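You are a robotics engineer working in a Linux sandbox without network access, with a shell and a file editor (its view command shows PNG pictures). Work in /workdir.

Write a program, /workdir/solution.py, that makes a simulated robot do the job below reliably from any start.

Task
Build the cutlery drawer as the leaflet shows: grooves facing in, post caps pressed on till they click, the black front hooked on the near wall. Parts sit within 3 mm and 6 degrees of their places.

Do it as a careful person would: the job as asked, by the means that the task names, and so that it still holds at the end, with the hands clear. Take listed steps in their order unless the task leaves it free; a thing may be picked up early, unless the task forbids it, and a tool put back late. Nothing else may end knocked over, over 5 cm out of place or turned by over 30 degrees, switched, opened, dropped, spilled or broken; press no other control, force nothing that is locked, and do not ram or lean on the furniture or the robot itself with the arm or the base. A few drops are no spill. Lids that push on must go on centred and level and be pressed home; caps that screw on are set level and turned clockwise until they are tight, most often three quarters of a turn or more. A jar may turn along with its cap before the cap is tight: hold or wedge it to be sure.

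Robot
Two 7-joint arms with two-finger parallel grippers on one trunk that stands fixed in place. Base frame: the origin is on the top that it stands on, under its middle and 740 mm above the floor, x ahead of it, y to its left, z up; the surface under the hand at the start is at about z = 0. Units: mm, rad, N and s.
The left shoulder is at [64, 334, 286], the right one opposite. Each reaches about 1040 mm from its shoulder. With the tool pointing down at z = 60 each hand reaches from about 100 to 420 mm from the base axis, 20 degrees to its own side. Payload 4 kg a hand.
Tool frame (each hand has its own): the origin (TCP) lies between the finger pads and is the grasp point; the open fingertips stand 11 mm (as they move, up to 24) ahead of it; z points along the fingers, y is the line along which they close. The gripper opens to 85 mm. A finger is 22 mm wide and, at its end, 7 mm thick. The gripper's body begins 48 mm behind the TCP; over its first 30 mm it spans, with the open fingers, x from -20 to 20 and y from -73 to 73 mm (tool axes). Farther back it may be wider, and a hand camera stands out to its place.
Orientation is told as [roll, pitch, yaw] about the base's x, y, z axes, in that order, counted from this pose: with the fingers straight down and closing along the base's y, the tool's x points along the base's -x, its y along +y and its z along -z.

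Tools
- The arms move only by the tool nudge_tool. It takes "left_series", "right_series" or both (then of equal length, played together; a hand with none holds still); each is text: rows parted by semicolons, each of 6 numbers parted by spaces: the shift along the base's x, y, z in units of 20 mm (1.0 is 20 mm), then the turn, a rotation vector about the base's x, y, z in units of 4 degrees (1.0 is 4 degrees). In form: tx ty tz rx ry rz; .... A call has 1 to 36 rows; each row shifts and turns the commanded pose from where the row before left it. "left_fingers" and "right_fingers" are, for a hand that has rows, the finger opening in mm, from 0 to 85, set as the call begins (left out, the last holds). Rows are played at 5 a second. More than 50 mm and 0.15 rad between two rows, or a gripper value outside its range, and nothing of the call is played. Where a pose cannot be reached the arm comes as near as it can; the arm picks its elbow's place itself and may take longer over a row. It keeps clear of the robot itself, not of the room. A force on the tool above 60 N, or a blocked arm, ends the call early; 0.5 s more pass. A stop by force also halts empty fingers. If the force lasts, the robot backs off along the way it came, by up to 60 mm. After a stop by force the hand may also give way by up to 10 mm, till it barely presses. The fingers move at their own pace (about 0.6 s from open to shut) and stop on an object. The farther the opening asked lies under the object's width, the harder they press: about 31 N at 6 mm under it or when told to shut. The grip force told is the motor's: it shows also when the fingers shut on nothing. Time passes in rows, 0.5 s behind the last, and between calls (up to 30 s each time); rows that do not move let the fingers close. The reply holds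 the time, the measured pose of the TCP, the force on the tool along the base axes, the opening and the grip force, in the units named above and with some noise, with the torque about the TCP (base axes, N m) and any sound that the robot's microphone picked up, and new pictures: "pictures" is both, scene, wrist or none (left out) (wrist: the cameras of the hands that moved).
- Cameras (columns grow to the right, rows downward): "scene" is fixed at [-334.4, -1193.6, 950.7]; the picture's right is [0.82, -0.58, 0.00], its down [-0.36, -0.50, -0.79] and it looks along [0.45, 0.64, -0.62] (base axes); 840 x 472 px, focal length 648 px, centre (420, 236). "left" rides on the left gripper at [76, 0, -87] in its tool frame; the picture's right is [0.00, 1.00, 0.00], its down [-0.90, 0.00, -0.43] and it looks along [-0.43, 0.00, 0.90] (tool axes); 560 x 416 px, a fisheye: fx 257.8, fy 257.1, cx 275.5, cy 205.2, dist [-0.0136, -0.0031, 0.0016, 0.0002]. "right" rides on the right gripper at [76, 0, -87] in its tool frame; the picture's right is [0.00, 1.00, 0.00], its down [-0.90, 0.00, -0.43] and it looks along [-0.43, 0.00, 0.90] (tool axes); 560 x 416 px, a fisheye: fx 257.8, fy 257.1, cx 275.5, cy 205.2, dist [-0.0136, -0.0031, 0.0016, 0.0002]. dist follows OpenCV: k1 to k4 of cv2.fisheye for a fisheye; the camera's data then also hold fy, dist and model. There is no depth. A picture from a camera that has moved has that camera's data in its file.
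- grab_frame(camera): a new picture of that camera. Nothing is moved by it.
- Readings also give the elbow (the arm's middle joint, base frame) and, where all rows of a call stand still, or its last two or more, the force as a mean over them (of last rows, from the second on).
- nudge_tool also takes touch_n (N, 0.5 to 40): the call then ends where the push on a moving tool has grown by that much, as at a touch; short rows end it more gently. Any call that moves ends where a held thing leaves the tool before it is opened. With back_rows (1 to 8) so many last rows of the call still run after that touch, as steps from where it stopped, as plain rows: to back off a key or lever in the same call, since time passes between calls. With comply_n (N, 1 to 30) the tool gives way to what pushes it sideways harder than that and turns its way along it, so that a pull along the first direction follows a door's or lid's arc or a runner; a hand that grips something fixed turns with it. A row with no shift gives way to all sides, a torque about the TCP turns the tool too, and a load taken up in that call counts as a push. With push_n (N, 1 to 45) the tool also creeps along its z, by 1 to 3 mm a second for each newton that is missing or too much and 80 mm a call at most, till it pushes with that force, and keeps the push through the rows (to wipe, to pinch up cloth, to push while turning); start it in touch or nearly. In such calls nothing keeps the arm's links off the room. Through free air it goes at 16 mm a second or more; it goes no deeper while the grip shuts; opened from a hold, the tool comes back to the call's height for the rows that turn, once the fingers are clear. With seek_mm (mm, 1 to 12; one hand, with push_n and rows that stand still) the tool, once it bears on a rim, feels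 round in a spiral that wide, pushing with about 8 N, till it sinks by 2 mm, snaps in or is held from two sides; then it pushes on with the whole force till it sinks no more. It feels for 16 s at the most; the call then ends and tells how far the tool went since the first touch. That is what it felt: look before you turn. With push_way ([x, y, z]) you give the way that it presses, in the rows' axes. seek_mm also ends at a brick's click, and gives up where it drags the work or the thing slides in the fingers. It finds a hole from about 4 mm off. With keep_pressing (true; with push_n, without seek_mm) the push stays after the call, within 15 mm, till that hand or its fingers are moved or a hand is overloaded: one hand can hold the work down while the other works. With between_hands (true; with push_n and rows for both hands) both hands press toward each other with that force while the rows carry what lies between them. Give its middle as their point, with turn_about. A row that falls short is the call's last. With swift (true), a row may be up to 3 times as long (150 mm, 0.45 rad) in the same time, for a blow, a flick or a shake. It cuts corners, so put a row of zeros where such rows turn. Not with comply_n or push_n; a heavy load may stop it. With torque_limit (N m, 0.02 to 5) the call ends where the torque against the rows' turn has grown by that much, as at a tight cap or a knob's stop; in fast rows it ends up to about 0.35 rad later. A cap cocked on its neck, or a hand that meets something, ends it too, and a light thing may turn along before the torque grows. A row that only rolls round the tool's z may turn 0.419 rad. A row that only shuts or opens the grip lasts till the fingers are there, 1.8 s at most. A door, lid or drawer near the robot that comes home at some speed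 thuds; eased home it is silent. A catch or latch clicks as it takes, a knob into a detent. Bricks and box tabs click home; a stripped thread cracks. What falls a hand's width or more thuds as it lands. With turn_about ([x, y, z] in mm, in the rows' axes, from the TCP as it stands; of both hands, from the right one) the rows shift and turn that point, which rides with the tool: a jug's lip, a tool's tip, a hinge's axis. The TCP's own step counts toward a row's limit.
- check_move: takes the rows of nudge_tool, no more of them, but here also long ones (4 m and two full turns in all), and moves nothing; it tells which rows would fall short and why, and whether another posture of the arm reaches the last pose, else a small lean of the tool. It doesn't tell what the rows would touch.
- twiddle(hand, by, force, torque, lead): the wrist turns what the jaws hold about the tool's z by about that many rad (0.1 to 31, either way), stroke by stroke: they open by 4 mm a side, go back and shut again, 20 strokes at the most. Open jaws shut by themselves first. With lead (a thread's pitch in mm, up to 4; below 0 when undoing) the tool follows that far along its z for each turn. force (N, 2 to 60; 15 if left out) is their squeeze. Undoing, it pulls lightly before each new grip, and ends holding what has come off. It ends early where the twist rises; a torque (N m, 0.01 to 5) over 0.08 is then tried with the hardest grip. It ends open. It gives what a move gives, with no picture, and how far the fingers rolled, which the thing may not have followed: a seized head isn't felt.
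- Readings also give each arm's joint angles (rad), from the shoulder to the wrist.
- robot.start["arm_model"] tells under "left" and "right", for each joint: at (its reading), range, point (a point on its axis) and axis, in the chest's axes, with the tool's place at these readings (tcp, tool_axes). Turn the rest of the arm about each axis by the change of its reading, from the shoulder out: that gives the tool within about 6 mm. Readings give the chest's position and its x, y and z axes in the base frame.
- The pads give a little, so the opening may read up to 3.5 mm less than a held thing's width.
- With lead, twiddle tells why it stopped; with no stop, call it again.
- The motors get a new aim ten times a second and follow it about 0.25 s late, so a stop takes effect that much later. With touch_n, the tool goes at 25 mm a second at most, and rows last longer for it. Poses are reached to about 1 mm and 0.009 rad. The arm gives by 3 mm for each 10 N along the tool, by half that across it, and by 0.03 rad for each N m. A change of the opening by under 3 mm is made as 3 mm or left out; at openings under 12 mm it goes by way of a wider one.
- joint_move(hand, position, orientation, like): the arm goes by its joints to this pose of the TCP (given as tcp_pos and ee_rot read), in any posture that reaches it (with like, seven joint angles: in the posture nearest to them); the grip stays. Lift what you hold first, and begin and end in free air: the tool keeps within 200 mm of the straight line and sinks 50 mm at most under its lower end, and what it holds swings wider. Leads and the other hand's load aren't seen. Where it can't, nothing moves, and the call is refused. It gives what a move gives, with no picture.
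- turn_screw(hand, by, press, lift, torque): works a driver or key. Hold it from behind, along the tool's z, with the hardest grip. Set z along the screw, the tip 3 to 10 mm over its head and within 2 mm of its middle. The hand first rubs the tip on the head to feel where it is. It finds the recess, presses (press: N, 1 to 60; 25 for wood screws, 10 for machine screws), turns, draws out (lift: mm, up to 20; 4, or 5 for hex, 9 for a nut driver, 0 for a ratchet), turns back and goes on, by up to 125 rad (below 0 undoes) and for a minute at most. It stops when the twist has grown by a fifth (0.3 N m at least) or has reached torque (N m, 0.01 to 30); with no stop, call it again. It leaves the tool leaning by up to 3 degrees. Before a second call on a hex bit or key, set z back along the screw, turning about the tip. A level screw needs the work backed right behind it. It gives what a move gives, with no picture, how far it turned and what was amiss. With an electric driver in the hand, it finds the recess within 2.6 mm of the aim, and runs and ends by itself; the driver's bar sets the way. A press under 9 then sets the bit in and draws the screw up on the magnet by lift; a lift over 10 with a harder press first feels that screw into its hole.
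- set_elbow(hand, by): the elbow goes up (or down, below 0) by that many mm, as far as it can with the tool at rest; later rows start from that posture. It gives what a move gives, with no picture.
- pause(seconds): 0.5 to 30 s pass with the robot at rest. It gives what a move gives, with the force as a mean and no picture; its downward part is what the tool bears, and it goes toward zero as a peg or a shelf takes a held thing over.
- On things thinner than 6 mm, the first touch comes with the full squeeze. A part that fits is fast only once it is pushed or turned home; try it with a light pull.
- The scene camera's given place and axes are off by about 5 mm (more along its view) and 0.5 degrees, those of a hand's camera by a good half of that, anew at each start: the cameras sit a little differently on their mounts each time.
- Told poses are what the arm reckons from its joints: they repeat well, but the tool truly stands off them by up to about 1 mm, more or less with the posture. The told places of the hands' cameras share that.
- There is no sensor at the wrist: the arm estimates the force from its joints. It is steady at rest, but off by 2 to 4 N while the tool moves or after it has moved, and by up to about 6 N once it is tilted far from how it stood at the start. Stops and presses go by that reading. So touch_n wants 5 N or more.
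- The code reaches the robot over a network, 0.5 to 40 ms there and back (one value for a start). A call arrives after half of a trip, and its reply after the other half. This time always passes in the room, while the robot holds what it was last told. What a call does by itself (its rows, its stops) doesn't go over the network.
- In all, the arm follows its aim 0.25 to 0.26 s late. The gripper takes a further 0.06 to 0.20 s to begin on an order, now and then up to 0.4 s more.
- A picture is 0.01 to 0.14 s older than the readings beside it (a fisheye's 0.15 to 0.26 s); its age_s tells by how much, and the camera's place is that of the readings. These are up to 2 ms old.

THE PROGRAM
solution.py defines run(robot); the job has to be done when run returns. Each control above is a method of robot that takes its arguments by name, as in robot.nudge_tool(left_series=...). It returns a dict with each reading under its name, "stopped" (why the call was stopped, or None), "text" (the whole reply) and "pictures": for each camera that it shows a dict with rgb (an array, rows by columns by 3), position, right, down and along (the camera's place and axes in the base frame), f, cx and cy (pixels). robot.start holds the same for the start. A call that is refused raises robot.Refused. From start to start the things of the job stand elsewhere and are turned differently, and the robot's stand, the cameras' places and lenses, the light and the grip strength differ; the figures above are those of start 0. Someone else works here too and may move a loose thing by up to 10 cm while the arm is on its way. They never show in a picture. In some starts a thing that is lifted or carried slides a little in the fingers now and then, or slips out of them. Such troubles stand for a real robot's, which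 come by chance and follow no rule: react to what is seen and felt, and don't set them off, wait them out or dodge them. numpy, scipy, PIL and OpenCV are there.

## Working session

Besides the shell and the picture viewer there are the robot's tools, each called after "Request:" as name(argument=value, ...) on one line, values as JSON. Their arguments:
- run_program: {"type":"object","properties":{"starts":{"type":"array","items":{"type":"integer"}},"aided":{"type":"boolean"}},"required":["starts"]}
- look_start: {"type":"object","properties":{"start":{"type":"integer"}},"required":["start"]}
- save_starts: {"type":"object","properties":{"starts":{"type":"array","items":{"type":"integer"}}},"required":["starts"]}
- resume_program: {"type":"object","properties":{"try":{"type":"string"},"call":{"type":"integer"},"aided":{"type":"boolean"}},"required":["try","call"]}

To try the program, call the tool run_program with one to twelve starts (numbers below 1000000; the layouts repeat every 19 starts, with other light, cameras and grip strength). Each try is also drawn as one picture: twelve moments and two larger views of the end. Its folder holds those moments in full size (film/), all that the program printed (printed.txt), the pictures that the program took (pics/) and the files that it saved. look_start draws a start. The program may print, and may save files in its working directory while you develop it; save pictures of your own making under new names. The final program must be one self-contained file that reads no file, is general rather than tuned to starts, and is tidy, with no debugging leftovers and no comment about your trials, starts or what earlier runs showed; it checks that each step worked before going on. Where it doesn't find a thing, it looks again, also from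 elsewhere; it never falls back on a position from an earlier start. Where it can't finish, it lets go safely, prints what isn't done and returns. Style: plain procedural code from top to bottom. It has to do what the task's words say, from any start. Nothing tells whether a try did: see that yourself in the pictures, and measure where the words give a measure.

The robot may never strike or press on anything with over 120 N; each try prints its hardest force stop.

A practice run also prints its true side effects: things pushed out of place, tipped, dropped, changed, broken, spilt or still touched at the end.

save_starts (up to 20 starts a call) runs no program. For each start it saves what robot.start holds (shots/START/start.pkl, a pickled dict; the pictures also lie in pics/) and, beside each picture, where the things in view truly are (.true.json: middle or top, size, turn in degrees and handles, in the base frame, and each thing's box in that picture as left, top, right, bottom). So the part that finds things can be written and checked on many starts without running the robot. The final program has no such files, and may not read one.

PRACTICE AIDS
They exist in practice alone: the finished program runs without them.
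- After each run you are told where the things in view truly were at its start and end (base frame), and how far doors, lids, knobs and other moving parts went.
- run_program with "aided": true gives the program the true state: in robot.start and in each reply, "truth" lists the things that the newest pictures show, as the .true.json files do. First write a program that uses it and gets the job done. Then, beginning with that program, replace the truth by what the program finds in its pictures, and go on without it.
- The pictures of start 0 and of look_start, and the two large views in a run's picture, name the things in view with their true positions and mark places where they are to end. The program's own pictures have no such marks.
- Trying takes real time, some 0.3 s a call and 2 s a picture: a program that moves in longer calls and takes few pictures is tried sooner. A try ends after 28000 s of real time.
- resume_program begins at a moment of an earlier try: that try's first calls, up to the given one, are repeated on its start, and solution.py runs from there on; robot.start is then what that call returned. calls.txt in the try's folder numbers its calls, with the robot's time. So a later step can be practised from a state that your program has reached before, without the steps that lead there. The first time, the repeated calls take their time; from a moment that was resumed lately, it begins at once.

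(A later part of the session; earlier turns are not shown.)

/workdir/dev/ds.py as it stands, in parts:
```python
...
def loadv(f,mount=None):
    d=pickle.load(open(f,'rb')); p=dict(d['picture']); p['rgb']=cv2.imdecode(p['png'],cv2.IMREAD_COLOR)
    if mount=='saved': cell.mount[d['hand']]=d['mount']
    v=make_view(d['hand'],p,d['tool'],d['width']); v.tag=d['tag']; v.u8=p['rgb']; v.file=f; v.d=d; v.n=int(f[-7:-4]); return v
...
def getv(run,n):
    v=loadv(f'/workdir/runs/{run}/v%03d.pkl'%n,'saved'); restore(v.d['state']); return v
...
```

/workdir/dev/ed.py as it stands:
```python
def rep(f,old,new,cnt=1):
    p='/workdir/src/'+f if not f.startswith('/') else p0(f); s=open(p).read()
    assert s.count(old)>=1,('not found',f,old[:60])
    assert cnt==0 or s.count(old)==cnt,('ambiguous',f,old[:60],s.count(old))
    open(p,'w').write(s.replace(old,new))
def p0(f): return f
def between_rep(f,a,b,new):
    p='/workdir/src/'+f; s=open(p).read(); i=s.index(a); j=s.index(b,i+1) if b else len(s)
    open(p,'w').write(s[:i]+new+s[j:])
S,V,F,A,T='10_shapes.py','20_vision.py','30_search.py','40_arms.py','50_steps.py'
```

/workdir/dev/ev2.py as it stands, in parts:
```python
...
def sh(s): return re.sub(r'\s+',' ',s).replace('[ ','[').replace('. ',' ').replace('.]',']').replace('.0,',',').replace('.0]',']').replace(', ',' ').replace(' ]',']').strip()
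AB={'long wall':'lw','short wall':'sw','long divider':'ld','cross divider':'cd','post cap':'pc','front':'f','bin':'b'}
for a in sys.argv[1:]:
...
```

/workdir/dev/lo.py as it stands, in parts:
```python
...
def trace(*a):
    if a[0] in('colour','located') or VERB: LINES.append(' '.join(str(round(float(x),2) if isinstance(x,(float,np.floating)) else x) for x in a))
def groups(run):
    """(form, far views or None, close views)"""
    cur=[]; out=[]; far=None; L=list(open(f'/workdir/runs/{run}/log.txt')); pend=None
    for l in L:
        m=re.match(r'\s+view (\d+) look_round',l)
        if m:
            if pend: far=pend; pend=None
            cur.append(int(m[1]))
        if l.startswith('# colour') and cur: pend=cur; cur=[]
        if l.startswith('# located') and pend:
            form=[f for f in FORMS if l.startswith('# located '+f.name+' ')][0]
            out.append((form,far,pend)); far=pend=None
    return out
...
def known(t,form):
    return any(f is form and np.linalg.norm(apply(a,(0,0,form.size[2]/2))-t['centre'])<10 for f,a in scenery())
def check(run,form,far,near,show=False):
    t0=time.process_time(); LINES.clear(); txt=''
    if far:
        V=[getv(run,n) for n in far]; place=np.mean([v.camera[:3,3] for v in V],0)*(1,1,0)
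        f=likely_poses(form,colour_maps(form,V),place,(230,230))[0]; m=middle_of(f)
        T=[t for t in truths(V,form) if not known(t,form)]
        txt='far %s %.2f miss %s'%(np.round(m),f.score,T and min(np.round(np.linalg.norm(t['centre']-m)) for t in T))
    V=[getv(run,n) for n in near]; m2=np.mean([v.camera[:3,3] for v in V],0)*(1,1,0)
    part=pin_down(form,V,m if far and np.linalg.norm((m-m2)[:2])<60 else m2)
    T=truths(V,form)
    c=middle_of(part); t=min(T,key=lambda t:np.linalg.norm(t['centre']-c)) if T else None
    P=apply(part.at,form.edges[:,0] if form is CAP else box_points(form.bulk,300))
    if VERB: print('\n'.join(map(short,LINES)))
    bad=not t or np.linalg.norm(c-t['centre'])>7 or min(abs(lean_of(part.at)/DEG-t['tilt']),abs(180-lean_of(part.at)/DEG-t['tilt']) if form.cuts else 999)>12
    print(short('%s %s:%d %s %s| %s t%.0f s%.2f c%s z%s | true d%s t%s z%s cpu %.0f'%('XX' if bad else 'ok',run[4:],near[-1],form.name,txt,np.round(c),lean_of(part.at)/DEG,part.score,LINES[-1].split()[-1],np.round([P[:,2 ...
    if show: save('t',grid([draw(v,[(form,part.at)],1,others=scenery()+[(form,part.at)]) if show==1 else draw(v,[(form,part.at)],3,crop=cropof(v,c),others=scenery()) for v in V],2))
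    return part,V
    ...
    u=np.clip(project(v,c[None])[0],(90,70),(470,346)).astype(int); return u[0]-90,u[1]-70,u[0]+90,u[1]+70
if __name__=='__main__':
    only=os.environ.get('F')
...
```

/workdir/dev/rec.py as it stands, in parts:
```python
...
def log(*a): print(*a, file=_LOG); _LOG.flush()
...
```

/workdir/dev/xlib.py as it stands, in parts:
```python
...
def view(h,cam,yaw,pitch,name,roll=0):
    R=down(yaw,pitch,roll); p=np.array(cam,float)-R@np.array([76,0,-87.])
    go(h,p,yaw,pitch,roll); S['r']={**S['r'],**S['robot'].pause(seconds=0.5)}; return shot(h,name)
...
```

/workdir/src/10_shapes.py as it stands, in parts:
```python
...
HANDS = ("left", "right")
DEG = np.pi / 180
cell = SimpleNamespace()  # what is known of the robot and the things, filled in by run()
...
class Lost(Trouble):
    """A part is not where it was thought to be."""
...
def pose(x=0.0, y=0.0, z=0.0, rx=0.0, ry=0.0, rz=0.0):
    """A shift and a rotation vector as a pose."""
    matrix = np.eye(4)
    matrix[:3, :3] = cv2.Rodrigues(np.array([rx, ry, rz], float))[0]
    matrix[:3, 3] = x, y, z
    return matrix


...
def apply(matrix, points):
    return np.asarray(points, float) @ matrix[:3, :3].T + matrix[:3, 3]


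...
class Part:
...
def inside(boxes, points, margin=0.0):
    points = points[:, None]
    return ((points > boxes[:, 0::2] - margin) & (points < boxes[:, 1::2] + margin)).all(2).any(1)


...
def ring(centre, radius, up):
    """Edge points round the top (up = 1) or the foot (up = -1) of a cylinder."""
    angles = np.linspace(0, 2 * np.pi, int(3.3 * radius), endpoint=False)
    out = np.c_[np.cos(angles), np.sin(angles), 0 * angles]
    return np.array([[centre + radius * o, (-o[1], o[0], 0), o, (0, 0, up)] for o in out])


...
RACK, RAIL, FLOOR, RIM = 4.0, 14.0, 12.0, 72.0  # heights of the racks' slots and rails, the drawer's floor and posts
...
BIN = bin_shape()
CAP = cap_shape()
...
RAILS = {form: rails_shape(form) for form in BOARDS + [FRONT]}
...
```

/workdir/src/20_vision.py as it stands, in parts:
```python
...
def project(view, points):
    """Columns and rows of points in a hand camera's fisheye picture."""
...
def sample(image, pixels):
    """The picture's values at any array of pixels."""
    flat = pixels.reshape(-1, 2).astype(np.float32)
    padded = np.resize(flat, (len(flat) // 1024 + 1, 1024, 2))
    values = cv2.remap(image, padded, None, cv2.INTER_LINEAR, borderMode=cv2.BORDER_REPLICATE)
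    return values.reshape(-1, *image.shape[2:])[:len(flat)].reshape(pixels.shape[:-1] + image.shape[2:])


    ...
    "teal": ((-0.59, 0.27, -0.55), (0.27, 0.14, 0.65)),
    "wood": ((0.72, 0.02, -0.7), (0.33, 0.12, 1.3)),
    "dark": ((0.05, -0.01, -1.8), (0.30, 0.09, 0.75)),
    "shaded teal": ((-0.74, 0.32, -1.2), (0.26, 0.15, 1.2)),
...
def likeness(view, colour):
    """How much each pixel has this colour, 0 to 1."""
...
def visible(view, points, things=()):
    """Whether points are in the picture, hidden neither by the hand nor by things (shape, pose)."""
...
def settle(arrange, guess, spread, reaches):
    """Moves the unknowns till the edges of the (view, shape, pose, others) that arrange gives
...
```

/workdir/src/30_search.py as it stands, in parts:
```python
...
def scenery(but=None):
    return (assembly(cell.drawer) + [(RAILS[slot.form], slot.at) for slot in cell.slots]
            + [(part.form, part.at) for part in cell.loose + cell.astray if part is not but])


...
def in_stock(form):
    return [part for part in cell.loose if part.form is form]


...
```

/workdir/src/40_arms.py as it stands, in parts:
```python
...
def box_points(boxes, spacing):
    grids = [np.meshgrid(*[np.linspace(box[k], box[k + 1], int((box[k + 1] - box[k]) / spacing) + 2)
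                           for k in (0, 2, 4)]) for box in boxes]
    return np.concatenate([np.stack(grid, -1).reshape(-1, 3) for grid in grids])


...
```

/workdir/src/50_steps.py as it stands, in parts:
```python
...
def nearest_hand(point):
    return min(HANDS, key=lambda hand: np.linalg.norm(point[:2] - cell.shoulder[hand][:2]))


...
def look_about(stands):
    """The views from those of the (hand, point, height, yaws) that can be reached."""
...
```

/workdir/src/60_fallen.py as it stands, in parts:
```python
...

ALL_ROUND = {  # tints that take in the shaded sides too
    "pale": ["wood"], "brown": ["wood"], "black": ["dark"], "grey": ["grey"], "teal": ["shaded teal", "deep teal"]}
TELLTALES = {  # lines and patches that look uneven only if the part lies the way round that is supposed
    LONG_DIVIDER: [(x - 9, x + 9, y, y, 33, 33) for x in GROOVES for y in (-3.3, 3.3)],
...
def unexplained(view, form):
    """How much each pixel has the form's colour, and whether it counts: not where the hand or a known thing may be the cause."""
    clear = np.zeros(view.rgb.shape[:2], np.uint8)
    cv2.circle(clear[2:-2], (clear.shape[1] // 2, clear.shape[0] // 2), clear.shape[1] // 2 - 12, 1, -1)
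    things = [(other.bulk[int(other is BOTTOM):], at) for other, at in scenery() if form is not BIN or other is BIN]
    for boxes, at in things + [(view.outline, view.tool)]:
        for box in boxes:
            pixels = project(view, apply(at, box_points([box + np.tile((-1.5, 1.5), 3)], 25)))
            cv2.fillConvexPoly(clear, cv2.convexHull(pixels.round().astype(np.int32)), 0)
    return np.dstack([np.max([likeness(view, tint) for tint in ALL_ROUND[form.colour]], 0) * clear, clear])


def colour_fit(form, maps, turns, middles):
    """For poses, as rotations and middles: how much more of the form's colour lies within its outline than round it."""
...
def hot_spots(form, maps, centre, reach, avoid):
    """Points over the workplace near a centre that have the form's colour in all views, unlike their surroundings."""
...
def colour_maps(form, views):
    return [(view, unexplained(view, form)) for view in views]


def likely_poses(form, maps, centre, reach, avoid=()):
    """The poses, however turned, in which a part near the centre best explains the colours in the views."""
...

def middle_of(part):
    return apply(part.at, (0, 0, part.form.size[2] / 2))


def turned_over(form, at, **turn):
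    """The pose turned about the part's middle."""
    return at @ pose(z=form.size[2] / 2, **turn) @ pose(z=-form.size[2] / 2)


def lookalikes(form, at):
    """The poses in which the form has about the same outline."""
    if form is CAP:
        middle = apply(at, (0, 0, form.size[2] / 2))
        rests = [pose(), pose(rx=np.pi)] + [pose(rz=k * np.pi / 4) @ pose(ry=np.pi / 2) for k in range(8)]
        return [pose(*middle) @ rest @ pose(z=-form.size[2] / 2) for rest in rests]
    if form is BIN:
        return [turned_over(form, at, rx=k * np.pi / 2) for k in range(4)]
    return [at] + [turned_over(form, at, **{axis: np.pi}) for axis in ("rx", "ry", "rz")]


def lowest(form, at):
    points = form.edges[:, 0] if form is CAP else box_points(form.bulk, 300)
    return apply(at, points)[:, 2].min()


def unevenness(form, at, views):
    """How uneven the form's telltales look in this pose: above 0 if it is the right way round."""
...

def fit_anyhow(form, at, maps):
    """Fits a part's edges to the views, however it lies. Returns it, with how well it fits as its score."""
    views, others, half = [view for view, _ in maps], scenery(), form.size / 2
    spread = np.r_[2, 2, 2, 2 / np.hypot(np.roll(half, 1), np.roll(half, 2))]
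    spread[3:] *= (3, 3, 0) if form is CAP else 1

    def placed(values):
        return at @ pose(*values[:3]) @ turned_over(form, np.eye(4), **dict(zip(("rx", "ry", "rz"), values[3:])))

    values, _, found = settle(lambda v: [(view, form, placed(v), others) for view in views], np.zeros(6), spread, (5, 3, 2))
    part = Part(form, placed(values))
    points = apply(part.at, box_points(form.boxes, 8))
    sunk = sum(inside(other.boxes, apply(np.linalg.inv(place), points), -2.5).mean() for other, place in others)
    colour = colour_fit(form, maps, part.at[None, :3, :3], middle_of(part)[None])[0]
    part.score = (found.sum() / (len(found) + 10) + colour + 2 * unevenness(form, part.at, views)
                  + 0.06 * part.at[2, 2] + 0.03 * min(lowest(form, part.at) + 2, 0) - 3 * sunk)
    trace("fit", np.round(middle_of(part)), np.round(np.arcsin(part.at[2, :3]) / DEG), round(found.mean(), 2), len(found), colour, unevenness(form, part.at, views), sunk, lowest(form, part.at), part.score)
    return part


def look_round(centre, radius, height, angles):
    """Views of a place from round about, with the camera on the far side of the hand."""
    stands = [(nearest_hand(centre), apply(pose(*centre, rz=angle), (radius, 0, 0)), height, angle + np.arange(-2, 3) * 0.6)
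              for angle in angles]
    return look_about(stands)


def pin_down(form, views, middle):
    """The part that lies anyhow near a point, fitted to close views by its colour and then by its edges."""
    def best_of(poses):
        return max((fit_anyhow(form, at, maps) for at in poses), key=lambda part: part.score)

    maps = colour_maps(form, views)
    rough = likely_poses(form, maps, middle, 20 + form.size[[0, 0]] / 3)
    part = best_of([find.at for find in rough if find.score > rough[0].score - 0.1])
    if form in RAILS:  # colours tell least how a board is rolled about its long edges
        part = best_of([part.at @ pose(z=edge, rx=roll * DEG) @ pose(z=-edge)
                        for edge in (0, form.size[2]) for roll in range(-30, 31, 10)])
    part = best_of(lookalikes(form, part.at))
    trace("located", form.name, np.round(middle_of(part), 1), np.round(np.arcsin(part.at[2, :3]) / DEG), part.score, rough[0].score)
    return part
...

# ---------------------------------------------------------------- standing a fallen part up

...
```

View /workdir/pics/t.png

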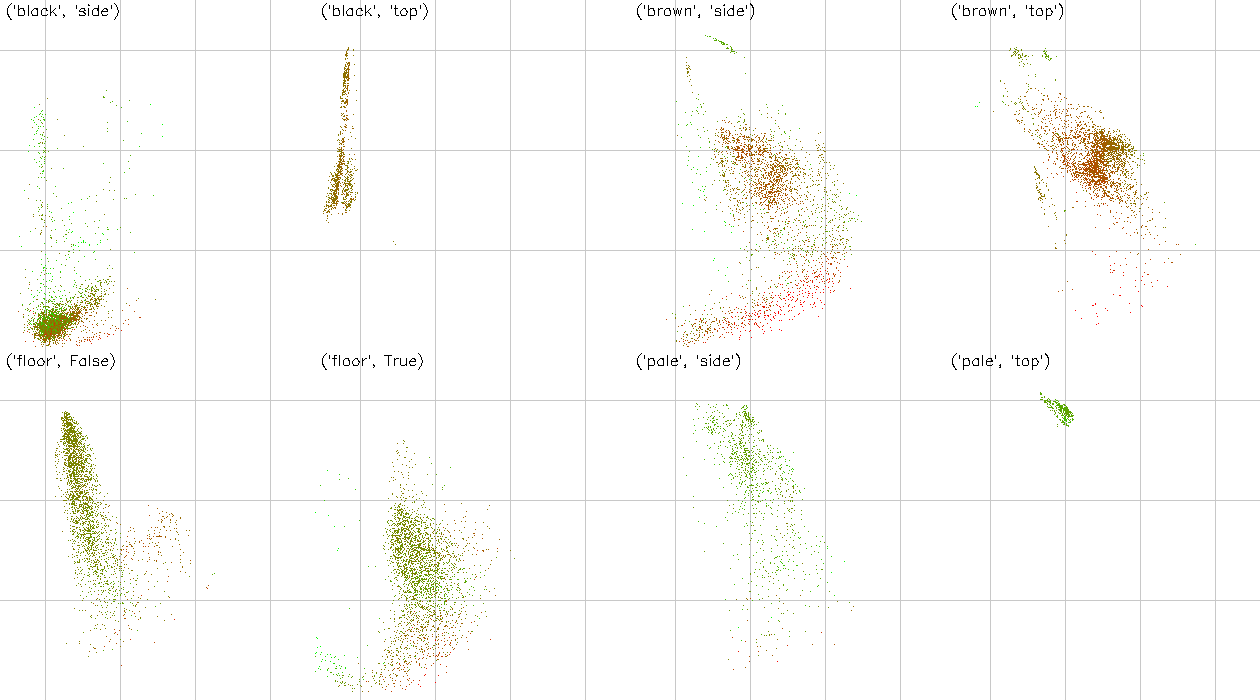

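```bash
cd /workdir; python - <<'EOF'
exec(open('dev/ed.py').read())
G='60_fallen.py'
rep(V,'''    "wood": ((0.72, 0.02, -0.7), (0.33, 0.12, 1.3)),
''','''    "shaded pale": ((0.68, 0.05, -0.8), (0.25, 0.10, 0.9)),
    "shaded brown": ((1.05, -0.03, -1.6), (0.35, 0.13, 0.6)),
    "deep brown": ((0.62, -0.10, -2.5), (0.30, 0.08, 0.3)),
''')
between_rep(G,'ALL_ROUND = {','TELLTALES','''SHADES = {  # the further tints of a part's shaded sides
    "pale": ["shaded pale"], "brown": ["shaded brown", "deep brown"], "teal": ["shaded teal", "deep teal"],
    "black": ["dark"], "grey": []}
''')
rep(G,'''    for boxes, at in things + [(view.outline, view.tool)]:
''','''    things += [([(-48, 48, -48, 48, 0, 150)], pose(*place[:2])) for place in [*cell.shoulder.values(), (0, 0)]]
    for boxes, at in things + [(view.outline, view.tool)]:
''')
rep(G,'''    return np.dstack([np.max([likeness(view, tint) for tint in ALL_ROUND[form.colour]], 0) * clear, clear])''',
'''    colour = np.max([likeness(view, tint) for tint in [form.colour] + SHADES[form.colour]], 0)
    return np.dstack([colour * clear, clear])''')
between_rep(G,'def lookalikes(','def lowest(','''def levelled(part):
    """Poses near the part's in which it rests level on one of its faces."""
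    form, middle = part.form, middle_of(part)
    if form is CAP:
        rests = [pose()] + [pose(rz=k * np.pi / 4) @ pose(ry=np.pi / 2) for k in range(4)]
        return [pose(*middle) @ rest @ pose(z=-form.size[2] / 2) for rest in rests]
    yaws = np.arange(0, 180, 15) * DEG
    rests = [pose(rz=yaw) @ pose(ry=pitch) for yaw in yaws for pitch in (0, np.pi / 2)]
    return [pose(*middle[:2], ground + np.abs(rest[2, :3]) @ form.size / 2) @ rest @ pose(z=-form.size[2] / 2)
            for rest in rests for ground in (0, RAIL)]


def lookalikes(form, at):
    """The poses in which the form has the same outline."""
    if form is BIN:
        return [turned_over(form, at, rx=k * np.pi / 2) for k in range(4)]
    return [at] + [turned_over(form, at, **{axis: np.pi}) for axis in (["rx"] if form is CAP else ["rx", "ry", "rz"])]


''')
EOF
sed -n '/^def likely_poses/,/^def middle_of/p' src/60_fallen.py | head -5
```

```text
def likely_poses(form, maps, centre, reach, avoid=()):
    """The poses, however turned, in which a part near the centre best explains the colours in the views."""
    chance, half = np.random.default_rng(0), form.size / 2
    middles = np.tile(hot_spots(form, maps, centre, reach, avoid), (5, 1))
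    turns = Rotation.random(len(middles), random_state=0).as_matrix()
```

```bash
cd /workdir; python - <<'EOF'
exec(open('dev/ed.py').read())
G='60_fallen.py'
between_rep(G,'def likely_poses(','def middle_of(','''def likely_poses(form, maps, centre, reach, avoid=(), level=False):
    """The poses, turned anyhow or lying level, in which a part near the centre best explains the colours in the views."""
    chance, half = np.random.default_rng(0), form.size / 2
    middles = np.tile(hot_spots(form, maps, centre, reach, avoid), (5, 1))
    angles = Rotation.random(len(middles), random_state=0).as_euler("xyz")
    if level:
        angles[:, :2] = np.round(angles[:, :2] / (np.pi / 2)) * np.pi / 2
    turns = Rotation.from_euler("xyz", angles).as_matrix()
    best = np.argsort(-colour_fit(form, maps, turns, middles))[:48]
    turns, middles = turns[best], middles[best]
    levers = np.hypot(np.roll(half, 1), np.roll(half, 2))
    for step, size in enumerate(np.geomspace(min(14, half[0] / 2), 0.4, 24)):
        moves = chance.normal(0, size, (len(middles), 30, 6)) * (chance.random((len(middles), 30, 6)) < 0.5)
        moves[:, 0] = 0
        moves[:, :10, 0] *= half[0] / half[2]  # a long part may be far out along its length
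        moves[..., 3:] *= (np.abs(turns[:, None, 2]) if level else 1) / levers
        tried = turns[:, None] @ Rotation.from_rotvec(moves[..., 3:].reshape(-1, 3)).as_matrix().reshape(-1, 30, 3, 3)
        places = middles[:, None] + np.einsum("nij,nkj->nki", turns, moves[..., :3])
        scores = colour_fit(form, maps, tried.reshape(-1, 3, 3), places.reshape(-1, 3)).reshape(-1, 30)
        kept = np.argsort(-scores.max(1))[:max(6, 48 - 4 * step)]
        turns, middles = (values[kept, scores[kept].argmax(1)] for values in (tried, places))
    poses = np.tile(np.eye(4), (len(turns), 1, 1))
    poses[:, :3, :3], poses[:, :3, 3] = turns, middles
    trace("colour", np.round(np.sort(scores.max(1))[::-1][:6], 2), np.round(middles[0]), np.round(np.arcsin(turns[0][2].clip(-1, 1)) / DEG))
    return [Part(form, at @ pose(z=-half[2]), score) for at, score in zip(poses, scores[kept].max(1))]


''')
between_rep(G,'def levelled(','def lookalikes(','')
between_rep(G,'def fit_anyhow(','# ---------------------------------------------------------------- standing','''def fit_anyhow(form, at, maps):
    """Fits a part's edges to the views, however it lies. Returns it, with how well it fits as its score."""
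    views, others, half = [view for view, _ in maps], scenery(), form.size / 2
    spread = np.r_[2, 2, 2, 2 / np.hypot(np.roll(half, 1), np.roll(half, 2))]
    spread[3:] *= (3, 3, 0) if form is CAP else 1

    def placed(values):
        return at @ pose(*values[:3]) @ turned_over(form, np.eye(4), **dict(zip(("rx", "ry", "rz"), values[3:])))

    values, _, found = settle(lambda v: [(view, form, placed(v), others) for view in views], np.zeros(6), spread,
                              (10, 6, 3, 2) if form is BIN else (5, 3, 2))
    part = Part(form, placed(values))
    points = apply(part.at, box_points(form.boxes, 8))
    sunk = sum(inside(other.boxes, apply(np.linalg.inv(place), points), -2.5).mean() for other, place in others)
    colour = colour_fit(form, maps, part.at[None, :3, :3], middle_of(part)[None])[0]
    part.score = found.sum() / (len(found) + 10) + colour / 2 + 0.03 * min(lowest(form, part.at) + 2, 0) - 3 * sunk
    trace("fit", np.round(middle_of(part)), np.round(np.arcsin(part.at[2, :3]) / DEG), round(found.mean(), 2), len(found), colour, unevenness(form, part.at, views), sunk, lowest(form, part.at), part.score)
    return part


def look_round(centre, radius, height, angles):
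    """Views of a place from round about, with the camera on the far side of the hand."""
    stands = [(nearest_hand(centre), apply(pose(*centre, rz=angle), (radius, 0, 0)), height, angle + np.arange(-2, 3) * 0.6)
              for angle in angles]
    return look_about(stands)


def pin_down(form, views, middle, up):
    """The part that lies anyhow near a point, fitted to close views by its colour and then by its edges.
    Where the views do not tell which way round it is, its z is taken to be nearest to up."""
    def best_of(poses):
        return max((fit_anyhow(form, at, maps) for at in poses), key=lambda part: part.score)

    maps, poses = colour_maps(form, views), []
    for level in (False, True):
        rough = likely_poses(form, maps, middle, 20 + form.size[[0, 0]] / 3, level=level)
        poses += [find.at for find in rough[:2 if form is BIN else 5] if find.score > rough[0].score - 0.1]
    if form is CAP:
        rests = [pose()] + [pose(rz=k * np.pi / 4) @ pose(ry=np.pi / 2) for k in range(4)]
        poses += [pose(*middle_of(rough[0])) @ rest @ pose(z=-form.size[2] / 2) for rest in rests]
    part = best_of([same for at in poses for same in (lookalikes(form, at) if form is BIN else [at])])
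    if form in RAILS:  # colours tell least how a board is rolled about its long edges
        part = best_of([part.at @ pose(z=edge, rx=roll * DEG) @ pose(z=-edge)
                        for edge in (0, form.size[2]) for roll in range(-30, 31, 10)])
    part = max((fit_anyhow(form, at, maps) for at in lookalikes(form, part.at)),
               key=lambda way: way.score + 2 * unevenness(form, way.at, views) + 0.06 * way.at[:3, 2] @ up)
    trace("located", form.name, np.round(middle_of(part), 1), np.round(np.arcsin(part.at[2, :3]) / DEG), part.score, rough[0].score)
    return part


def places_to_look(lost):
    """Where a lost part was seen last, if it was, and then the places round there that have its colour."""
    middle, tried = middle_of(lost), []
    if lost.score:
        yield middle
    maps = colour_maps(lost.form, look_round(middle, 60, 250, np.arange(4) * np.pi / 2))
    for _ in range(3):
        tried.append(middle_of(likely_poses(lost.form, maps, middle, (230, 230), tried)[0]))
        yield tried[-1]


def locate(lost):
    """Finds a part that may lie anyhow near where it was last known."""
    form, finds = lost.form, []
    radius = 55 if form in (CAP, BIN) else 25 + form.size[0] / 8
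    for middle in places_to_look(lost):
        for turn in range(2):
            angles = np.arange(1, 8, 2) * np.pi / 4 + len(finds) * np.pi / 6
            views = look_round(middle, radius, 125 + middle[2] / 2 + form.size[0] / 6, angles)
            finds.append(pin_down(form, views, middle, lost.at[:3, 2]))
            centred, middle = np.linalg.norm((middle_of(finds[-1]) - middle)[:2]) < radius, middle_of(finds[-1])
            if finds[-1].score > SURE and centred:
                break
        if max(find.score for find in finds) > SURE:
            break
    part = max(finds, key=lambda part: part.score)
    if part.score < LIKELY:
        raise Lost("the %s is not found where it was lost" % form.name)
    if form.cuts and part.at[2, 2] < 0:  # a wall is the same either way up
        part.at = turned_over(form, part.at, ry=np.pi)
    return part


''')
rep(G,'''TELLTALES = {''','''LIKELY, SURE = 0.85, 1.0  # scores of a fit
TELLTALES = {''')
s=open('dev/lo.py').read()
s=s.replace("m if far and np.linalg.norm((m-m2)[:2])<60 else m2)","m if far and np.linalg.norm((m-m2)[:2])<60 else m2,np.array([0,0,1.]))")
s=s.replace("""        if l.startswith('# colour') and cur: pend=cur; cur=[]""","""        if l.startswith('# colour') and cur: pend=cur; cur=[]""")
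open('dev/lo.py','w').write(s)
EOF
export OMP_NUM_THREADS=1; ls -d runs/01[678]* | wc -l; (timeout 570 python dev/lo.py 018_start54 018_start61 018_start65 018_start59 018_start60 > /tmp/a.txt &  timeout 570 python dev/lo.py 018_start55 018_start56 018_start57 018_start58 018_start62 018_start63 018_start64 > /tmp/b.txt; wait); cat /tmp/a.txt /tmp/b.txt | sed 's/post cap/pc/;s/cross divider/cd/;s/long divider/ld/;s/start//;s/ cpu.*//;s/ z\[[^]]*\]//g'
```

```text
26
ok 54:23 pc far [270 177 17] 0.61 miss 5.0| [271 177 11] t90 s1.05 c0.61 | true d[-1 0 -1] t90
ok 54:27 pc | [469 -343 10] t86 s0.96 c0.62 | true d[-0 -1 -2] t90
ok 54:31 pc | [467 -352 6] t7 s1.08 c0.77 | true d[-0 -0 -2] t0
ok 54:35 pc | [467 -351 6] t1 s1.08 c0.76 | true d[-1 -0 -2] t0
ok 54:44 bin far [436 -244 39] 0.68 miss 11.0| [436 -246 27] t90 s1.25 c0.7 | true d[-0 -0 -1] t90
ok 54:48 bin | [435 -247 27] t90 s1.24 c0.71 | true d[-1 -1 -1] t90
ok 54:52 bin | [437 -246 27] t91 s1.30 c0.72 | true d[1 -0 -1] t90
XX 54:56 bin | [420 -286 26] t90 s1.11 c0.69 | true d[-2 -0 -2] t180
ok 54:59 bin | [156 43 27] t90 s1.25 c0.67 | true d[1 1 -1] t90
ok 54:68 pc far [473 -214 12] 0.72 miss 5.0| [472 -215 7] t7 s1.16 c0.76 | true d[0 -0 -1] t0
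XX 61:25 pc far [155 133 15] 0.26 miss 159.0| [164 95 107] t84 s0.59 c0.21 | true d[10 -36 99] t0
XX 61:29 pc | [152 183 118] t96 s0.49 c0.23 | true d[-34 -38 110] t0
ok 61:33 pc | [185 222 8] t6 s0.65 c0.25 | true d[-1 1 -0] t0
ok 61:49 bin far [464 -171 48] 0.47 miss 20.0| [464 -175 28] t2 s1.18 c0.42 | true d[-1 -0 0] t0
ok 61:53 bin | [465 -175 28] t1 s1.18 c0.41 | true d[0 -0 0] t0
ok 61:57 bin | [465 -175 28] t0 s1.19 c0.45 | true d[0 0 0] t0
ok 61:73 bin far [146 -217 49] 0.40 miss 21.0| [144 -217 28] t1 s1.16 c0.39 | true d[-0 0 -0] t0
ok 61:77 bin | [144 -217 28] t0 s1.13 c0.36 | true d[-0 -0 -0] t0
ok 61:81 bin | [144 -218 28] t1 s1.15 c0.38 | true d[-0 -1 -0] t0
XX 61:97 pc far [78 154 124] 0.47 miss 253.0| [220 298 101] t86 s0.42 c0.14 | true d[34 77 93] t0
ok 61:101 pc | [185 222 8] t8 s0.65 c0.26 | true d[-1 1 -0] t0
XX 61:105 pc | [199 245 100] t120 s0.48 c0.26 | true d[13 24 92] t0
ok 61:121 bin far [187 -205 36] 0.42 miss 9.0| [188 -210 28] t1 s1.15 c0.39 | true d[-0 -0 -0] t0
ok 65:23 pc far [119 -211 13] 0.54 miss 5.0| [118 -211 6] t178 s1.01 c0.54 | true d[-0 -0 -2] t180
ok 65:27 pc | [56 -737 6] t176 s1.13 c0.63 | true d[0 -1 -2] t180
ok 65:31 pc | [61 -737 11] t95 s0.96 c0.5 | true d[0 -1 -1] t84
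ok 65:35 pc | [58 -734 6] t179 s1.13 c0.62 | true d[1 -0 -2] t180
ok 65:39 pc | [57 -735 6] t176 s1.15 c0.62 | true d[-0 -0 -2] t180
ok 65:43 pc | [57 -735 6] t177 s1.09 c0.62 | true d[-0 -0 -2] t180
ok 65:47 pc | [61 -734 10] t84 s1.00 c0.5 | true d[0 -0 -2] t84
ok 65:51 pc | [56 -734 5] t10 s0.93 c0.7 | true d[0 0 -3] t0
ok 65:55 pc | [59 -733 9] t91 s1.03 c0.52 | true d[1 0 -3] t90
XX 65:59 pc | [55 -733 4] t14 s0.85 c0.71 | true d[0 1 -4] t0
ok 65:67 pc far [67 -738 13] 0.70 miss 5.0| [67 -739 8] t7 s1.12 c0.7 | true d[-0 -1 -0] t0
XX 65:76 bin far [260 -714 55] 0.43 miss 25.0| [263 -696 30] t2 s0.55 c0.36 | true d[4 16 0] t3
ok 65:80 bin | [260 -712 30] t3 s1.08 c0.36 | true d[1 -0 -0] t3
ok 65:84 bin | [260 -713 30] t3 s1.12 c0.38 | true d[1 -1 0] t3
ok 59:29 front far [237 33 46] 0.49 miss 27.0| [259 18 34] t73 s1.14 c0.48 | true d[1 -0 -3] t74
ok 59:33 front | [259 18 33] t73 s1.13 c0.38 | true d[1 -0 -4] t74
ok 59:37 front | [194 -85 39] t1 s1.02 c0.55 | true d[0 -3 -1] t0
ok 59:41 front | [194 -85 40] t1 s0.98 c0.52 | true d[0 -3 -0] t0
ok 59:50 front far [202 -106 46] 0.51 miss 7.0| [201 -105 39] t1 s0.99 c0.52 | true d[-1 -3 -1] t0
XX 59:59 front far [212 -89 39] 0.39 miss 12.0| [210 -92 45] t100 s0.69 c0.35 | true d[-0 -6 18] t55
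ok 59:63 front | [215 45 42] t1 s1.02 c0.52 | true d[-4 -1 -2] t0
ok 59:72 front far [215 -57 46] 0.49 miss 9.0| [216 -52 40] t56 s1.12 c0.38 | true d[-2 -0 1] t56
ok 59:76 pc | [330 -87 6] t3 s1.07 c0.72 | true d[-0 -0 -2] t0
ok 59:80 pc | [107 -735 9] t89 s0.98 c0.56 | true d[0 0 -3] t90
ok 59:84 pc | [106 -736 7] t8 s1.01 c0.68 | true d[-0 -0 -1] t0
ok 60:29 front far [262 42 61] 0.52 miss 30.0| [267 40 27] t83 s1.19 c0.66 | true d[-0 -1 -4] t84
ok 60:33 front | [196 -86 39] t0 s1.16 c0.62 | true d[0 -3 -1] t0
ok 60:42 front far [197 -85 35] 0.65 miss 10.0| [195 -83 28] t54 s1.16 c0.53 | true d[1 -2 1] t55
ok 60:46 front | [215 45 43] t1 s1.10 c0.53 | true d[-3 -0 -1] t0
ok 60:55 front far [212 -33 70] 0.64 miss 28.0| [215 -33 42] t1 s1.06 c0.49 | true d[-3 0 -1] t1
XX 60:59 front | [214 -36 71] t14 s0.76 c0.51 | true d[-4 -3 28] t1
ok 60:68 front far [209 -54 54] 0.63 miss 14.0| [215 -55 41] t1 s1.07 c0.49 | true d[-3 0 -2] t1
ok 60:72 front | [216 -55 42] t1 s1.04 c0.5 | true d[-2 0 -1] t1
XX 60:76 front | [222 -45 43] t10 s0.84 c0.5 | true d[4 10 0] t1
ok 60:80 front | [215 42 43] t1 s1.09 c0.53 | true d[-3 -0 -1] t0
ok 60:89 front far [172 -16 33] 0.61 miss 3.0| [172 -14 27] t82 s1.24 c0.61 | true d[0 1 -4] t84
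ok 55:37 ld far [510 500 6] 0.67 miss 4.0| [510 498 2] t90 s1.22 c0.67 | true d[1 -0 -1] t90
ok 55:41 ld | [510 497 3] t91 s1.22 c0.68 | true d[1 -1 -0] t90
ok 55:45 ld | [510 497 2] t90 s1.22 c0.68 | true d[1 -1 -1] t90
ok 55:49 ld | [510 498 3] t90 s1.21 c0.68 | true d[1 -0 -0] t90
ok 55:53 ld | [510 498 2] t89 s1.21 c0.67 | true d[1 -0 -1] t90
ok 55:57 ld | [510 498 3] t90 s1.22 c0.68 | true d[1 -0 -0] t90
ok 55:61 ld | [510 497 2] t90 s1.21 c0.67 | true d[1 -1 -1] t90
ok 55:65 ld | [510 498 2] t90 s1.21 c0.67 | true d[1 -0 -1] t90
ok 55:69 ld | [510 498 3] t91 s1.22 c0.67 | true d[1 -0 -0] t90
ok 55:73 ld | [510 498 3] t91 s1.21 c0.66 | true d[1 -0 -0] t90
ok 55:77 ld | [510 498 3] t89 s1.21 c0.67 | true d[1 -0 -0] t90
ok 56:23 long wall far [316 -27 50] 0.64 miss 5.0| [317 -28 46] t2 s1.24 c0.59 | true d[1 0 1] t2
ok 56:27 long wall | [290 45 35] t0 s1.16 c0.62 | true d[0 -0 1] t0
ok 56:40 long wall far [313 20 26] 0.68 miss 5.0| [313 19 21] t90 s1.24 c0.68 | true d[-0 -0 0] t90
ok 56:44 long wall | [290 45 34] t0 s1.15 c0.65 | true d[-0 0 0] t180
ok 56:56 short wall far [308 -357 79] 0.58 miss 2.0| [308 -358 77] t28 s1.23 c0.47 | true d[0 0 0] t28
ok 56:60 short wall | [105 -734 30] t0 s1.34 c0.8 | true d[-0 -0 0] t0
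ok 56:72 short wall far [279 -503 46] 0.58 miss 1.0| [279 -502 47] t0 s1.19 c0.58 | true d[0 -0 1] t0
ok 56:76 short wall | [262 -525 34] t0 s1.24 c0.65 | true d[1 0 0] t0
ok 56:88 ld far [400 42 29] 0.59 miss 5.0| [399 44 25] t0 s1.07 c0.58 | true d[-1 -0 -0] t0
ok 57:38 cd far [271 -553 36] 0.67 miss 1.0| [270 -552 36] t0 s1.20 c0.68 | true d[0 -0 -1] t0
ok 57:42 cd | [261 -568 24] t0 s1.14 c0.7 | true d[1 1 -1] t0
ok 57:57 cd far [291 -447 16] 0.56 miss 1.0| [291 -447 14] t118 s1.05 c0.53 | true d[0 1 -2] t116
ok 57:61 cd | [291 -447 15] t118 s1.01 c0.52 | true d[0 1 -1] t116
ok 57:65 cd | [292 -447 15] t117 s1.07 c0.54 | true d[1 1 -1] t116
XX 57:76 cd | [434 -223 46] t2 s0.67 c0.24 | true d[93 57 13] t0
XX 57:80 cd | [441 -226 40] t2 s0.78 c0.27 | true d[100 54 7] t0
XX 57:84 cd | [373 -157 36] t44 s0.40 c0.24 | true d[32 123 3] t0
XX 57:88 cd | [390 -365 99] t36 s0.37 c0.32 | true d[49 -20 66] t0
XX 57:92 cd | [325 -434 74] t85 s0.57 c0.33 | true d[34 14 58] t116
ok 57:96 cd | [291 -447 14] t117 s1.04 c0.52 | true d[0 1 -2] t116
ok 57:104 cd far [293 -452 26] 0.58 miss 11.0| [291 -447 15] t117 s1.05 c0.5 | true d[0 1 -1] t116
ok 57:108 cd | [292 -447 15] t118 s1.07 c0.51 | true d[1 1 -1] t116
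ok 57:112 cd | [291 -447 15] t118 s1.06 c0.51 | true d[0 1 -1] t116
ok 57:116 cd | [291 -447 15] t118 s1.08 c0.51 | true d[0 1 -1] t116
ok 57:120 cd | [292 -447 15] t118 s1.02 c0.52 | true d[1 1 -1] t116
ok 57:124 cd | [291 -447 15] t117 s1.08 c0.51 | true d[0 1 -1] t116
ok 58:23 long wall far [387 392 26] 0.65 miss 6.0| [386 392 21] t90 s1.23 c0.66 | true d[1 1 1] t90
ok 58:27 long wall | [113 171 30] t0 s1.32 c0.74 | true d[2 -1 0] t180
ok 58:39 long wall far [429 176 44] 0.58 miss 3.0| [429 176 42] t0 s1.21 c0.53 | true d[2 0 0] t180
ok 58:43 long wall | [397 497 34] t0 s1.23 c0.74 | true d[1 1 0] t180
ok 58:55 long wall far [313 206 45] 0.61 miss 4.0| [314 206 43] t0 s1.22 c0.61 | true d[2 1 1] t180
ok 58:59 long wall | [341 498 34] t0 s1.27 c0.77 | true d[1 1 0] t180
ok 58:80 cd far [339 -142 26] 0.54 miss 4.0| [339 -140 23] t81 s1.07 c0.51 | true d[1 -0 1] t81
ok 58:84 cd | [202 40 21] t0 s1.28 c0.68 | true d[1 -0 0] t0
ok 58:88 cd | [339 -141 19] t93 s1.18 c0.65 | true d[1 0 -0] t90
ok 58:92 cd | [159 41 22] t0 s1.19 c0.54 | true d[2 -0 1] t0
ok 58:96 cd | [339 -142 20] t91 s1.23 c0.71 | true d[1 0 1] t90
ok 62:31 front far [166 422 39] 0.58 miss 10.0| [164 421 31] t57 s1.19 c0.51 | true d[1 1 2] t57
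ok 62:35 front | [215 545 44] t0 s1.10 c0.56 | true d[3 0 0] t0
ok 62:44 front far [188 563 40] 0.64 miss 9.0| [186 563 34] t68 s1.24 c0.62 | true d[1 0 3] t69
ok 62:48 front | [286 -300 39] t0 s1.15 c0.62 | true d[1 3 -1] t0
ok 62:63 front far [223 -202 41] 0.56 miss 10.0| [221 -203 32] t133 s1.18 c0.41 | true d[0 -2 1] t133
ok 62:67 front | [149 -234 39] t0 s1.15 c0.62 | true d[-2 -2 -1] t0
ok 62:76 front far [133 -231 51] 0.50 miss 31.0| [141 -215 31] t77 s0.83 c0.51 | true d[0 -1 5] t67
ok 62:80 front | [215 547 45] t1 s1.07 c0.53 | true d[3 1 1] t0
ok 62:92 front far [166 458 48] 0.58 miss 21.0| [163 452 32] t61 s1.19 c0.58 | true d[1 1 3] t62
ok 63:26 long wall far [321 357 45] 0.65 miss 2.0| [321 356 44] t1 s1.24 c0.69 | true d[-1 1 0] t1
ok 63:30 long wall | [340 494 34] t0 s1.19 c0.74 | true d[-1 -0 -0] t0
ok 63:45 short wall far [346 -5 57] 0.60 miss 38.0| [351 -15 22] t90 s1.22 c0.72 | true d[-2 0 1] t90
ok 63:49 short wall | [351 -15 21] t90 s1.20 c0.71 | true d[-2 0 0] t90
ok 63:53 short wall | [351 -15 22] t91 s1.28 c0.71 | true d[-2 0 1] t90
ok 63:57 short wall | [310 -30 35] t0 s1.14 c0.65 | true d[-2 0 1] t0
ok 63:69 ld far [425 375 71] 0.66 miss 2.0| [425 377 69] t19 s1.24 c0.44 | true d[-1 1 0] t19
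ok 63:73 ld | [449 496 24] t0 s1.09 c0.6 | true d[-1 0 -1] t0
ok 63:85 cd far [368 -34 26] 0.68 miss 5.0| [369 -37 23] t151 s1.20 c0.45 | true d[-2 0 0] t150
ok 63:89 bin | [423 -349 28] t1 s1.15 c0.43 | true d[-2 1 -0] t0
ok 63:93 bin | [423 -349 28] t1 s1.19 c0.44 | true d[-2 1 -0] t0
ok 63:97 bin | [423 -349 28] t1 s1.17 c0.41 | true d[-2 1 0] t0
ok 64:37 ld far [379 -73 73] 0.63 miss 6.0| [380 -70 68] t19 s1.21 c0.42 | true d[-0 0 -0] t19
ok 64:41 ld | [400 46 25] t0 s1.09 c0.65 | true d[1 0 -0] t0
ok 64:53 cd far [286 -602 24] 0.56 miss 6.0| [285 -601 19] t90 s1.18 c0.58 | true d[0 -1 0] t90
ok 64:57 cd | [104 -735 21] t1 s1.25 c0.66 | true d[-1 -1 -0] t0
ok 64:61 cd | [285 -601 19] t91 s1.19 c0.67 | true d[0 -1 -0] t90
ok 64:65 cd | [330 45 23] t2 s1.20 c0.66 | true d[1 0 0] t1
ok 64:81 cd far [111 -732 7] 0.71 miss 5.0| [111 -731 2] t88 s1.25 c0.73 | true d[0 -1 -1] t90
ok 64:85 cd | [111 -731 2] t87 s1.22 c0.73 | true d[-0 -1 -1] t90
ok 64:89 cd | [111 -732 2] t87 s1.25 c0.72 | true d[-0 -2 -1] t90
ok 64:93 cd | [111 -731 2] t87 s1.25 c0.73 | true d[-0 -1 -1] t90
ok 64:97 cd | [111 -731 2] t87 s1.25 c0.72 | true d[-0 -1 -1] t90/workdir/src/60_fallen.py:145: RuntimeWarning: Mean of empty slice.
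  trace("fit", np.round(middle_of(part)), np.round(np.arcsin(part.at[2, :3]) / DEG), round(found.mean(), 2), len(found), colour, unevenness(form, part.at, views), sunk, lowest(form, part.at), part.score)
numpy/_core/_methods.py:144: RuntimeWarning: invalid value encountered in scalar divide
  ret = ret.dtype.type(ret / rcount)
/workdir/src/60_fallen.py:145: RuntimeWarning: Mean of empty slice.
  trace("fit", np.round(middle_of(part)), np.round(np.arcsin(part.at[2, :3]) / DEG), round(found.mean(), 2), len(found), colour, unevenness(form, part.at, views), sunk, lowest(form, part.at), part.score)
numpy/_core/_methods.py:144: RuntimeWarning: invalid value encountered in scalar divide
  ret = ret.dtype.type(ret / rcount)
```

```bash
cd /workdir; cat > /tmp/tb.py <<'EOF'
exec(open('/workdir/dev/lo.py').read().replace("__name__=='__main__'","False"))
runs=[os.path.basename(d) for d in sorted(glob.glob('runs/01[5678]_*'))]
def tints(v,P):
    red, green, blue = cv2.split(np.log(cv2.GaussianBlur(v.rgb, (0, 0), 0.7) / cell.white[v.hand] + 0.05))
    return sample(np.dstack([red - blue, green - (red + blue) / 2, green]),project(v,P))
for run in runs:
    F=sorted(glob.glob(f'runs/{run}/v*.pkl'))
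    if len(F)<22: continue
    getv(run,21); W=dict(cell.white); M=dict(cell.mount); caps=in_stock(CAP); sc=scenery(); X={h:[] for h in HANDS}; B=[]
    for f in F[2:19]:
        v=loadv(f)
        for p in caps:
            if np.linalg.norm(v.camera[:3,3]-p.at[:3,3])<380:
                P=apply(p.at,box_points([(-4,4,-4,4,15.3,15.3)],8)); P=P[visible(v,P,sc)]
                if len(P): X[v.hand].append(tints(v,P))
                P=apply(p.at,ring((0,0,0),22,1)[:,0]); P=P[visible(v,P,sc)]
                if len(P): B.append(tints(v,P))
    print(run[4:],len(caps),*[h[0]+str(np.round(np.median(np.concatenate(X[h]),0).astype(float),2)) for h in HANDS if X[h]],'bench',np.round(np.median(np.concatenate(B),0).astype(float),2),'white',np.round(W['left']))
EOF
OMP_NUM_THREADS=1 python /tmp/tb.py 2>&1 | sed 's/  */ /g'
```

```text
start19 4 l[-0.12 -0.02 -0.87] r[-0.12 -0.02 -0.71] bench [-0.09 0.14 -0.81] white [208. 209. 209.]
start20 4 l[-0. -0.01 -0.96] r[ 0.01 -0.02 -0.9 ] bench [ 0.04 0.15 -0.93] white [242. 227. 204.]
start21 4 l[-0.07 -0.02 -0.67] r[-0.08 -0.02 -0.72] bench [-0.03 0.12 -0.72] white [233. 218. 205.]
start23 4 l[-0.02 -0.02 -0.97] r[-0. -0.02 -0.89] bench [ 0.02 0.13 -0.89] white [204. 193. 180.]
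start24 4 l[-0.05 0. -0.99] r[-0.02 0.01 -0.83] bench [ 0.01 0.17 -0.91] white [207. 206. 189.]
start25 4 l[-0.06 -0.02 -0.88] r[-0.03 -0.01 -0.83] bench [ 0. 0.11 -0.8 ] white [215. 196. 177.]
start27 4 l[-0.06 -0.02 -0.68] r[-0.06 -0.02 -0.67] bench [-0.02 0.12 -0.74] white [245. 236. 227.]
start34 4 l[-0.03 0. -0.79] r[-0.03 0. -0.65] bench [ 0. 0.15 -0.71] white [217. 215. 200.]
start40 4 l[-0.03 -0.01 -0.69] r[-0.03 -0.01 -0.69] bench [ 0.02 0.14 -0.71] white [230. 220. 203.]
start41 4 l[-0.05 -0. -0.8 ] r[-0.04 -0. -0.76] bench [-0. 0.16 -0.81] white [232. 245. 238.]
start42 4 l[-0.04 -0.02 -1.07] r[ 0. -0.02 -0.99] bench [ 0.01 0.14 -0.95] white [182. 168. 150.]
start43 4 l[-0.05 0. -0.89] r[-0.04 0. -0.89] bench [-0. 0.17 -0.95] white [203. 200. 183.]
start44 4 l[-0.09 -0.02 -0.94] r[-0.08 -0.03 -0.79] bench [-0.04 0.11 -0.85] white [221. 212. 205.]
start45 4 l[-0.01 0. -0.75] r[-0. 0. -0.69] bench [ 0.04 0.16 -0.78] white [203. 197. 179.]
start46 4 l[-0.07 -0. -0.8 ] r[-0.07 0. -0.74] bench [-0.04 0.16 -0.87] white [212. 212. 201.]
start47 4 l[-0.11 -0.01 -0.97] r[-0.1 -0.01 -0.94] bench [-0.07 0.16 -0.91] white [184. 181. 172.]
start48 4 l[-0.03 -0.01 -0.93] r[-0.02 -0.01 -0.78] bench [ 0.02 0.15 -0.95] white [228. 214. 196.]
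start49 4 l[-0.13 -0.02 -0.99] r[-0.12 -0.02 -0.96] bench [-0.1 0.16 -0.97] white [190. 192. 189.]
start50 4 l[-0.06 -0.02 -1.04] r[-0.03 -0. -0.94] bench [-0. 0.15 -1. ] white [198. 192. 176.]
start51 4 l[-0.06 -0.01 -0.95] r[-0.05 -0.01 -0.9 ] bench [-0.01 0.15 -0.94] white [197. 187. 173.]
start52 4 l[-0.05 -0. -0.93] r[-0.05 0. -0.84] bench [-0.02 0.15 -0.82] white [221. 222. 215.]
start53 4 l[-0.04 0. -0.81] r[-0.05 0. -0.76] bench [-0.01 0.15 -0.78] white [193. 183. 168.]
start54 3 l[ 0.01 -0. -1.08] r[ 0.03 0. -1.04] bench [ 0.06 0.16 -1.02] white [225. 210. 188.]
start55 4 l[ 0.01 -0.01 -0.97] r[ 0.02 -0.01 -0.93] bench [ 0.05 0.15 -0.9 ] white [217. 206. 190.]
start56 4 l[-0.02 0. -0.87] r[-0.01 0. -0.73] bench [ 0.02 0.16 -0.84] white [183. 174. 157.]
start57 4 l[ 0.03 -0.01 -0.59] r[ 0.03 -0.01 -0.64] bench [ 0.08 0.15 -0.73] white [238. 200. 175.]
start58 4 l[-0.06 -0.01 -0.9 ] r[-0.05 -0.01 -0.82] bench [-0.01 0.15 -0.93] white [222. 215. 203.]
start59 4 l[-0.1 -0.02 -0.72] r[-0.1 -0.02 -0.68] bench [-0.06 0.12 -0.69] white [225. 221. 221.]
start60 4 l[-0.05 -0.01 -0.7 ] r[-0.05 -0. -0.72] bench [-0.01 0.15 -0.78] white [206. 204. 193.]
start61 3 l[-0.14 -0.01 -0.82] r[-0.13 -0.01 -0.87] bench [-0.12 0.15 -0.88] white [177. 189. 194.]
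start62 4 l[-0.06 -0.02 -0.93] r[-0.04 -0.02 -0.86] bench [-0.01 0.15 -0.95] white [196. 194. 187.]
start63 4 l[-0.12 -0.02 -0.79] r[-0.11 -0.02 -0.65] bench [-0.07 0.1 -0.72] white [243. 236. 237.]
start64 4 l[-0.1 -0.02 -0.74] r[-0.1 -0.02 -0.75] bench [-0.07 0.13 -0.8 ] white [198. 192. 186.]
start65 3 l[-0.09 -0.02 -0.8 ] r[-0.1 -0.02 -0.81] bench [-0.06 0.13 -0.79] white [206. 201. 197.]
```

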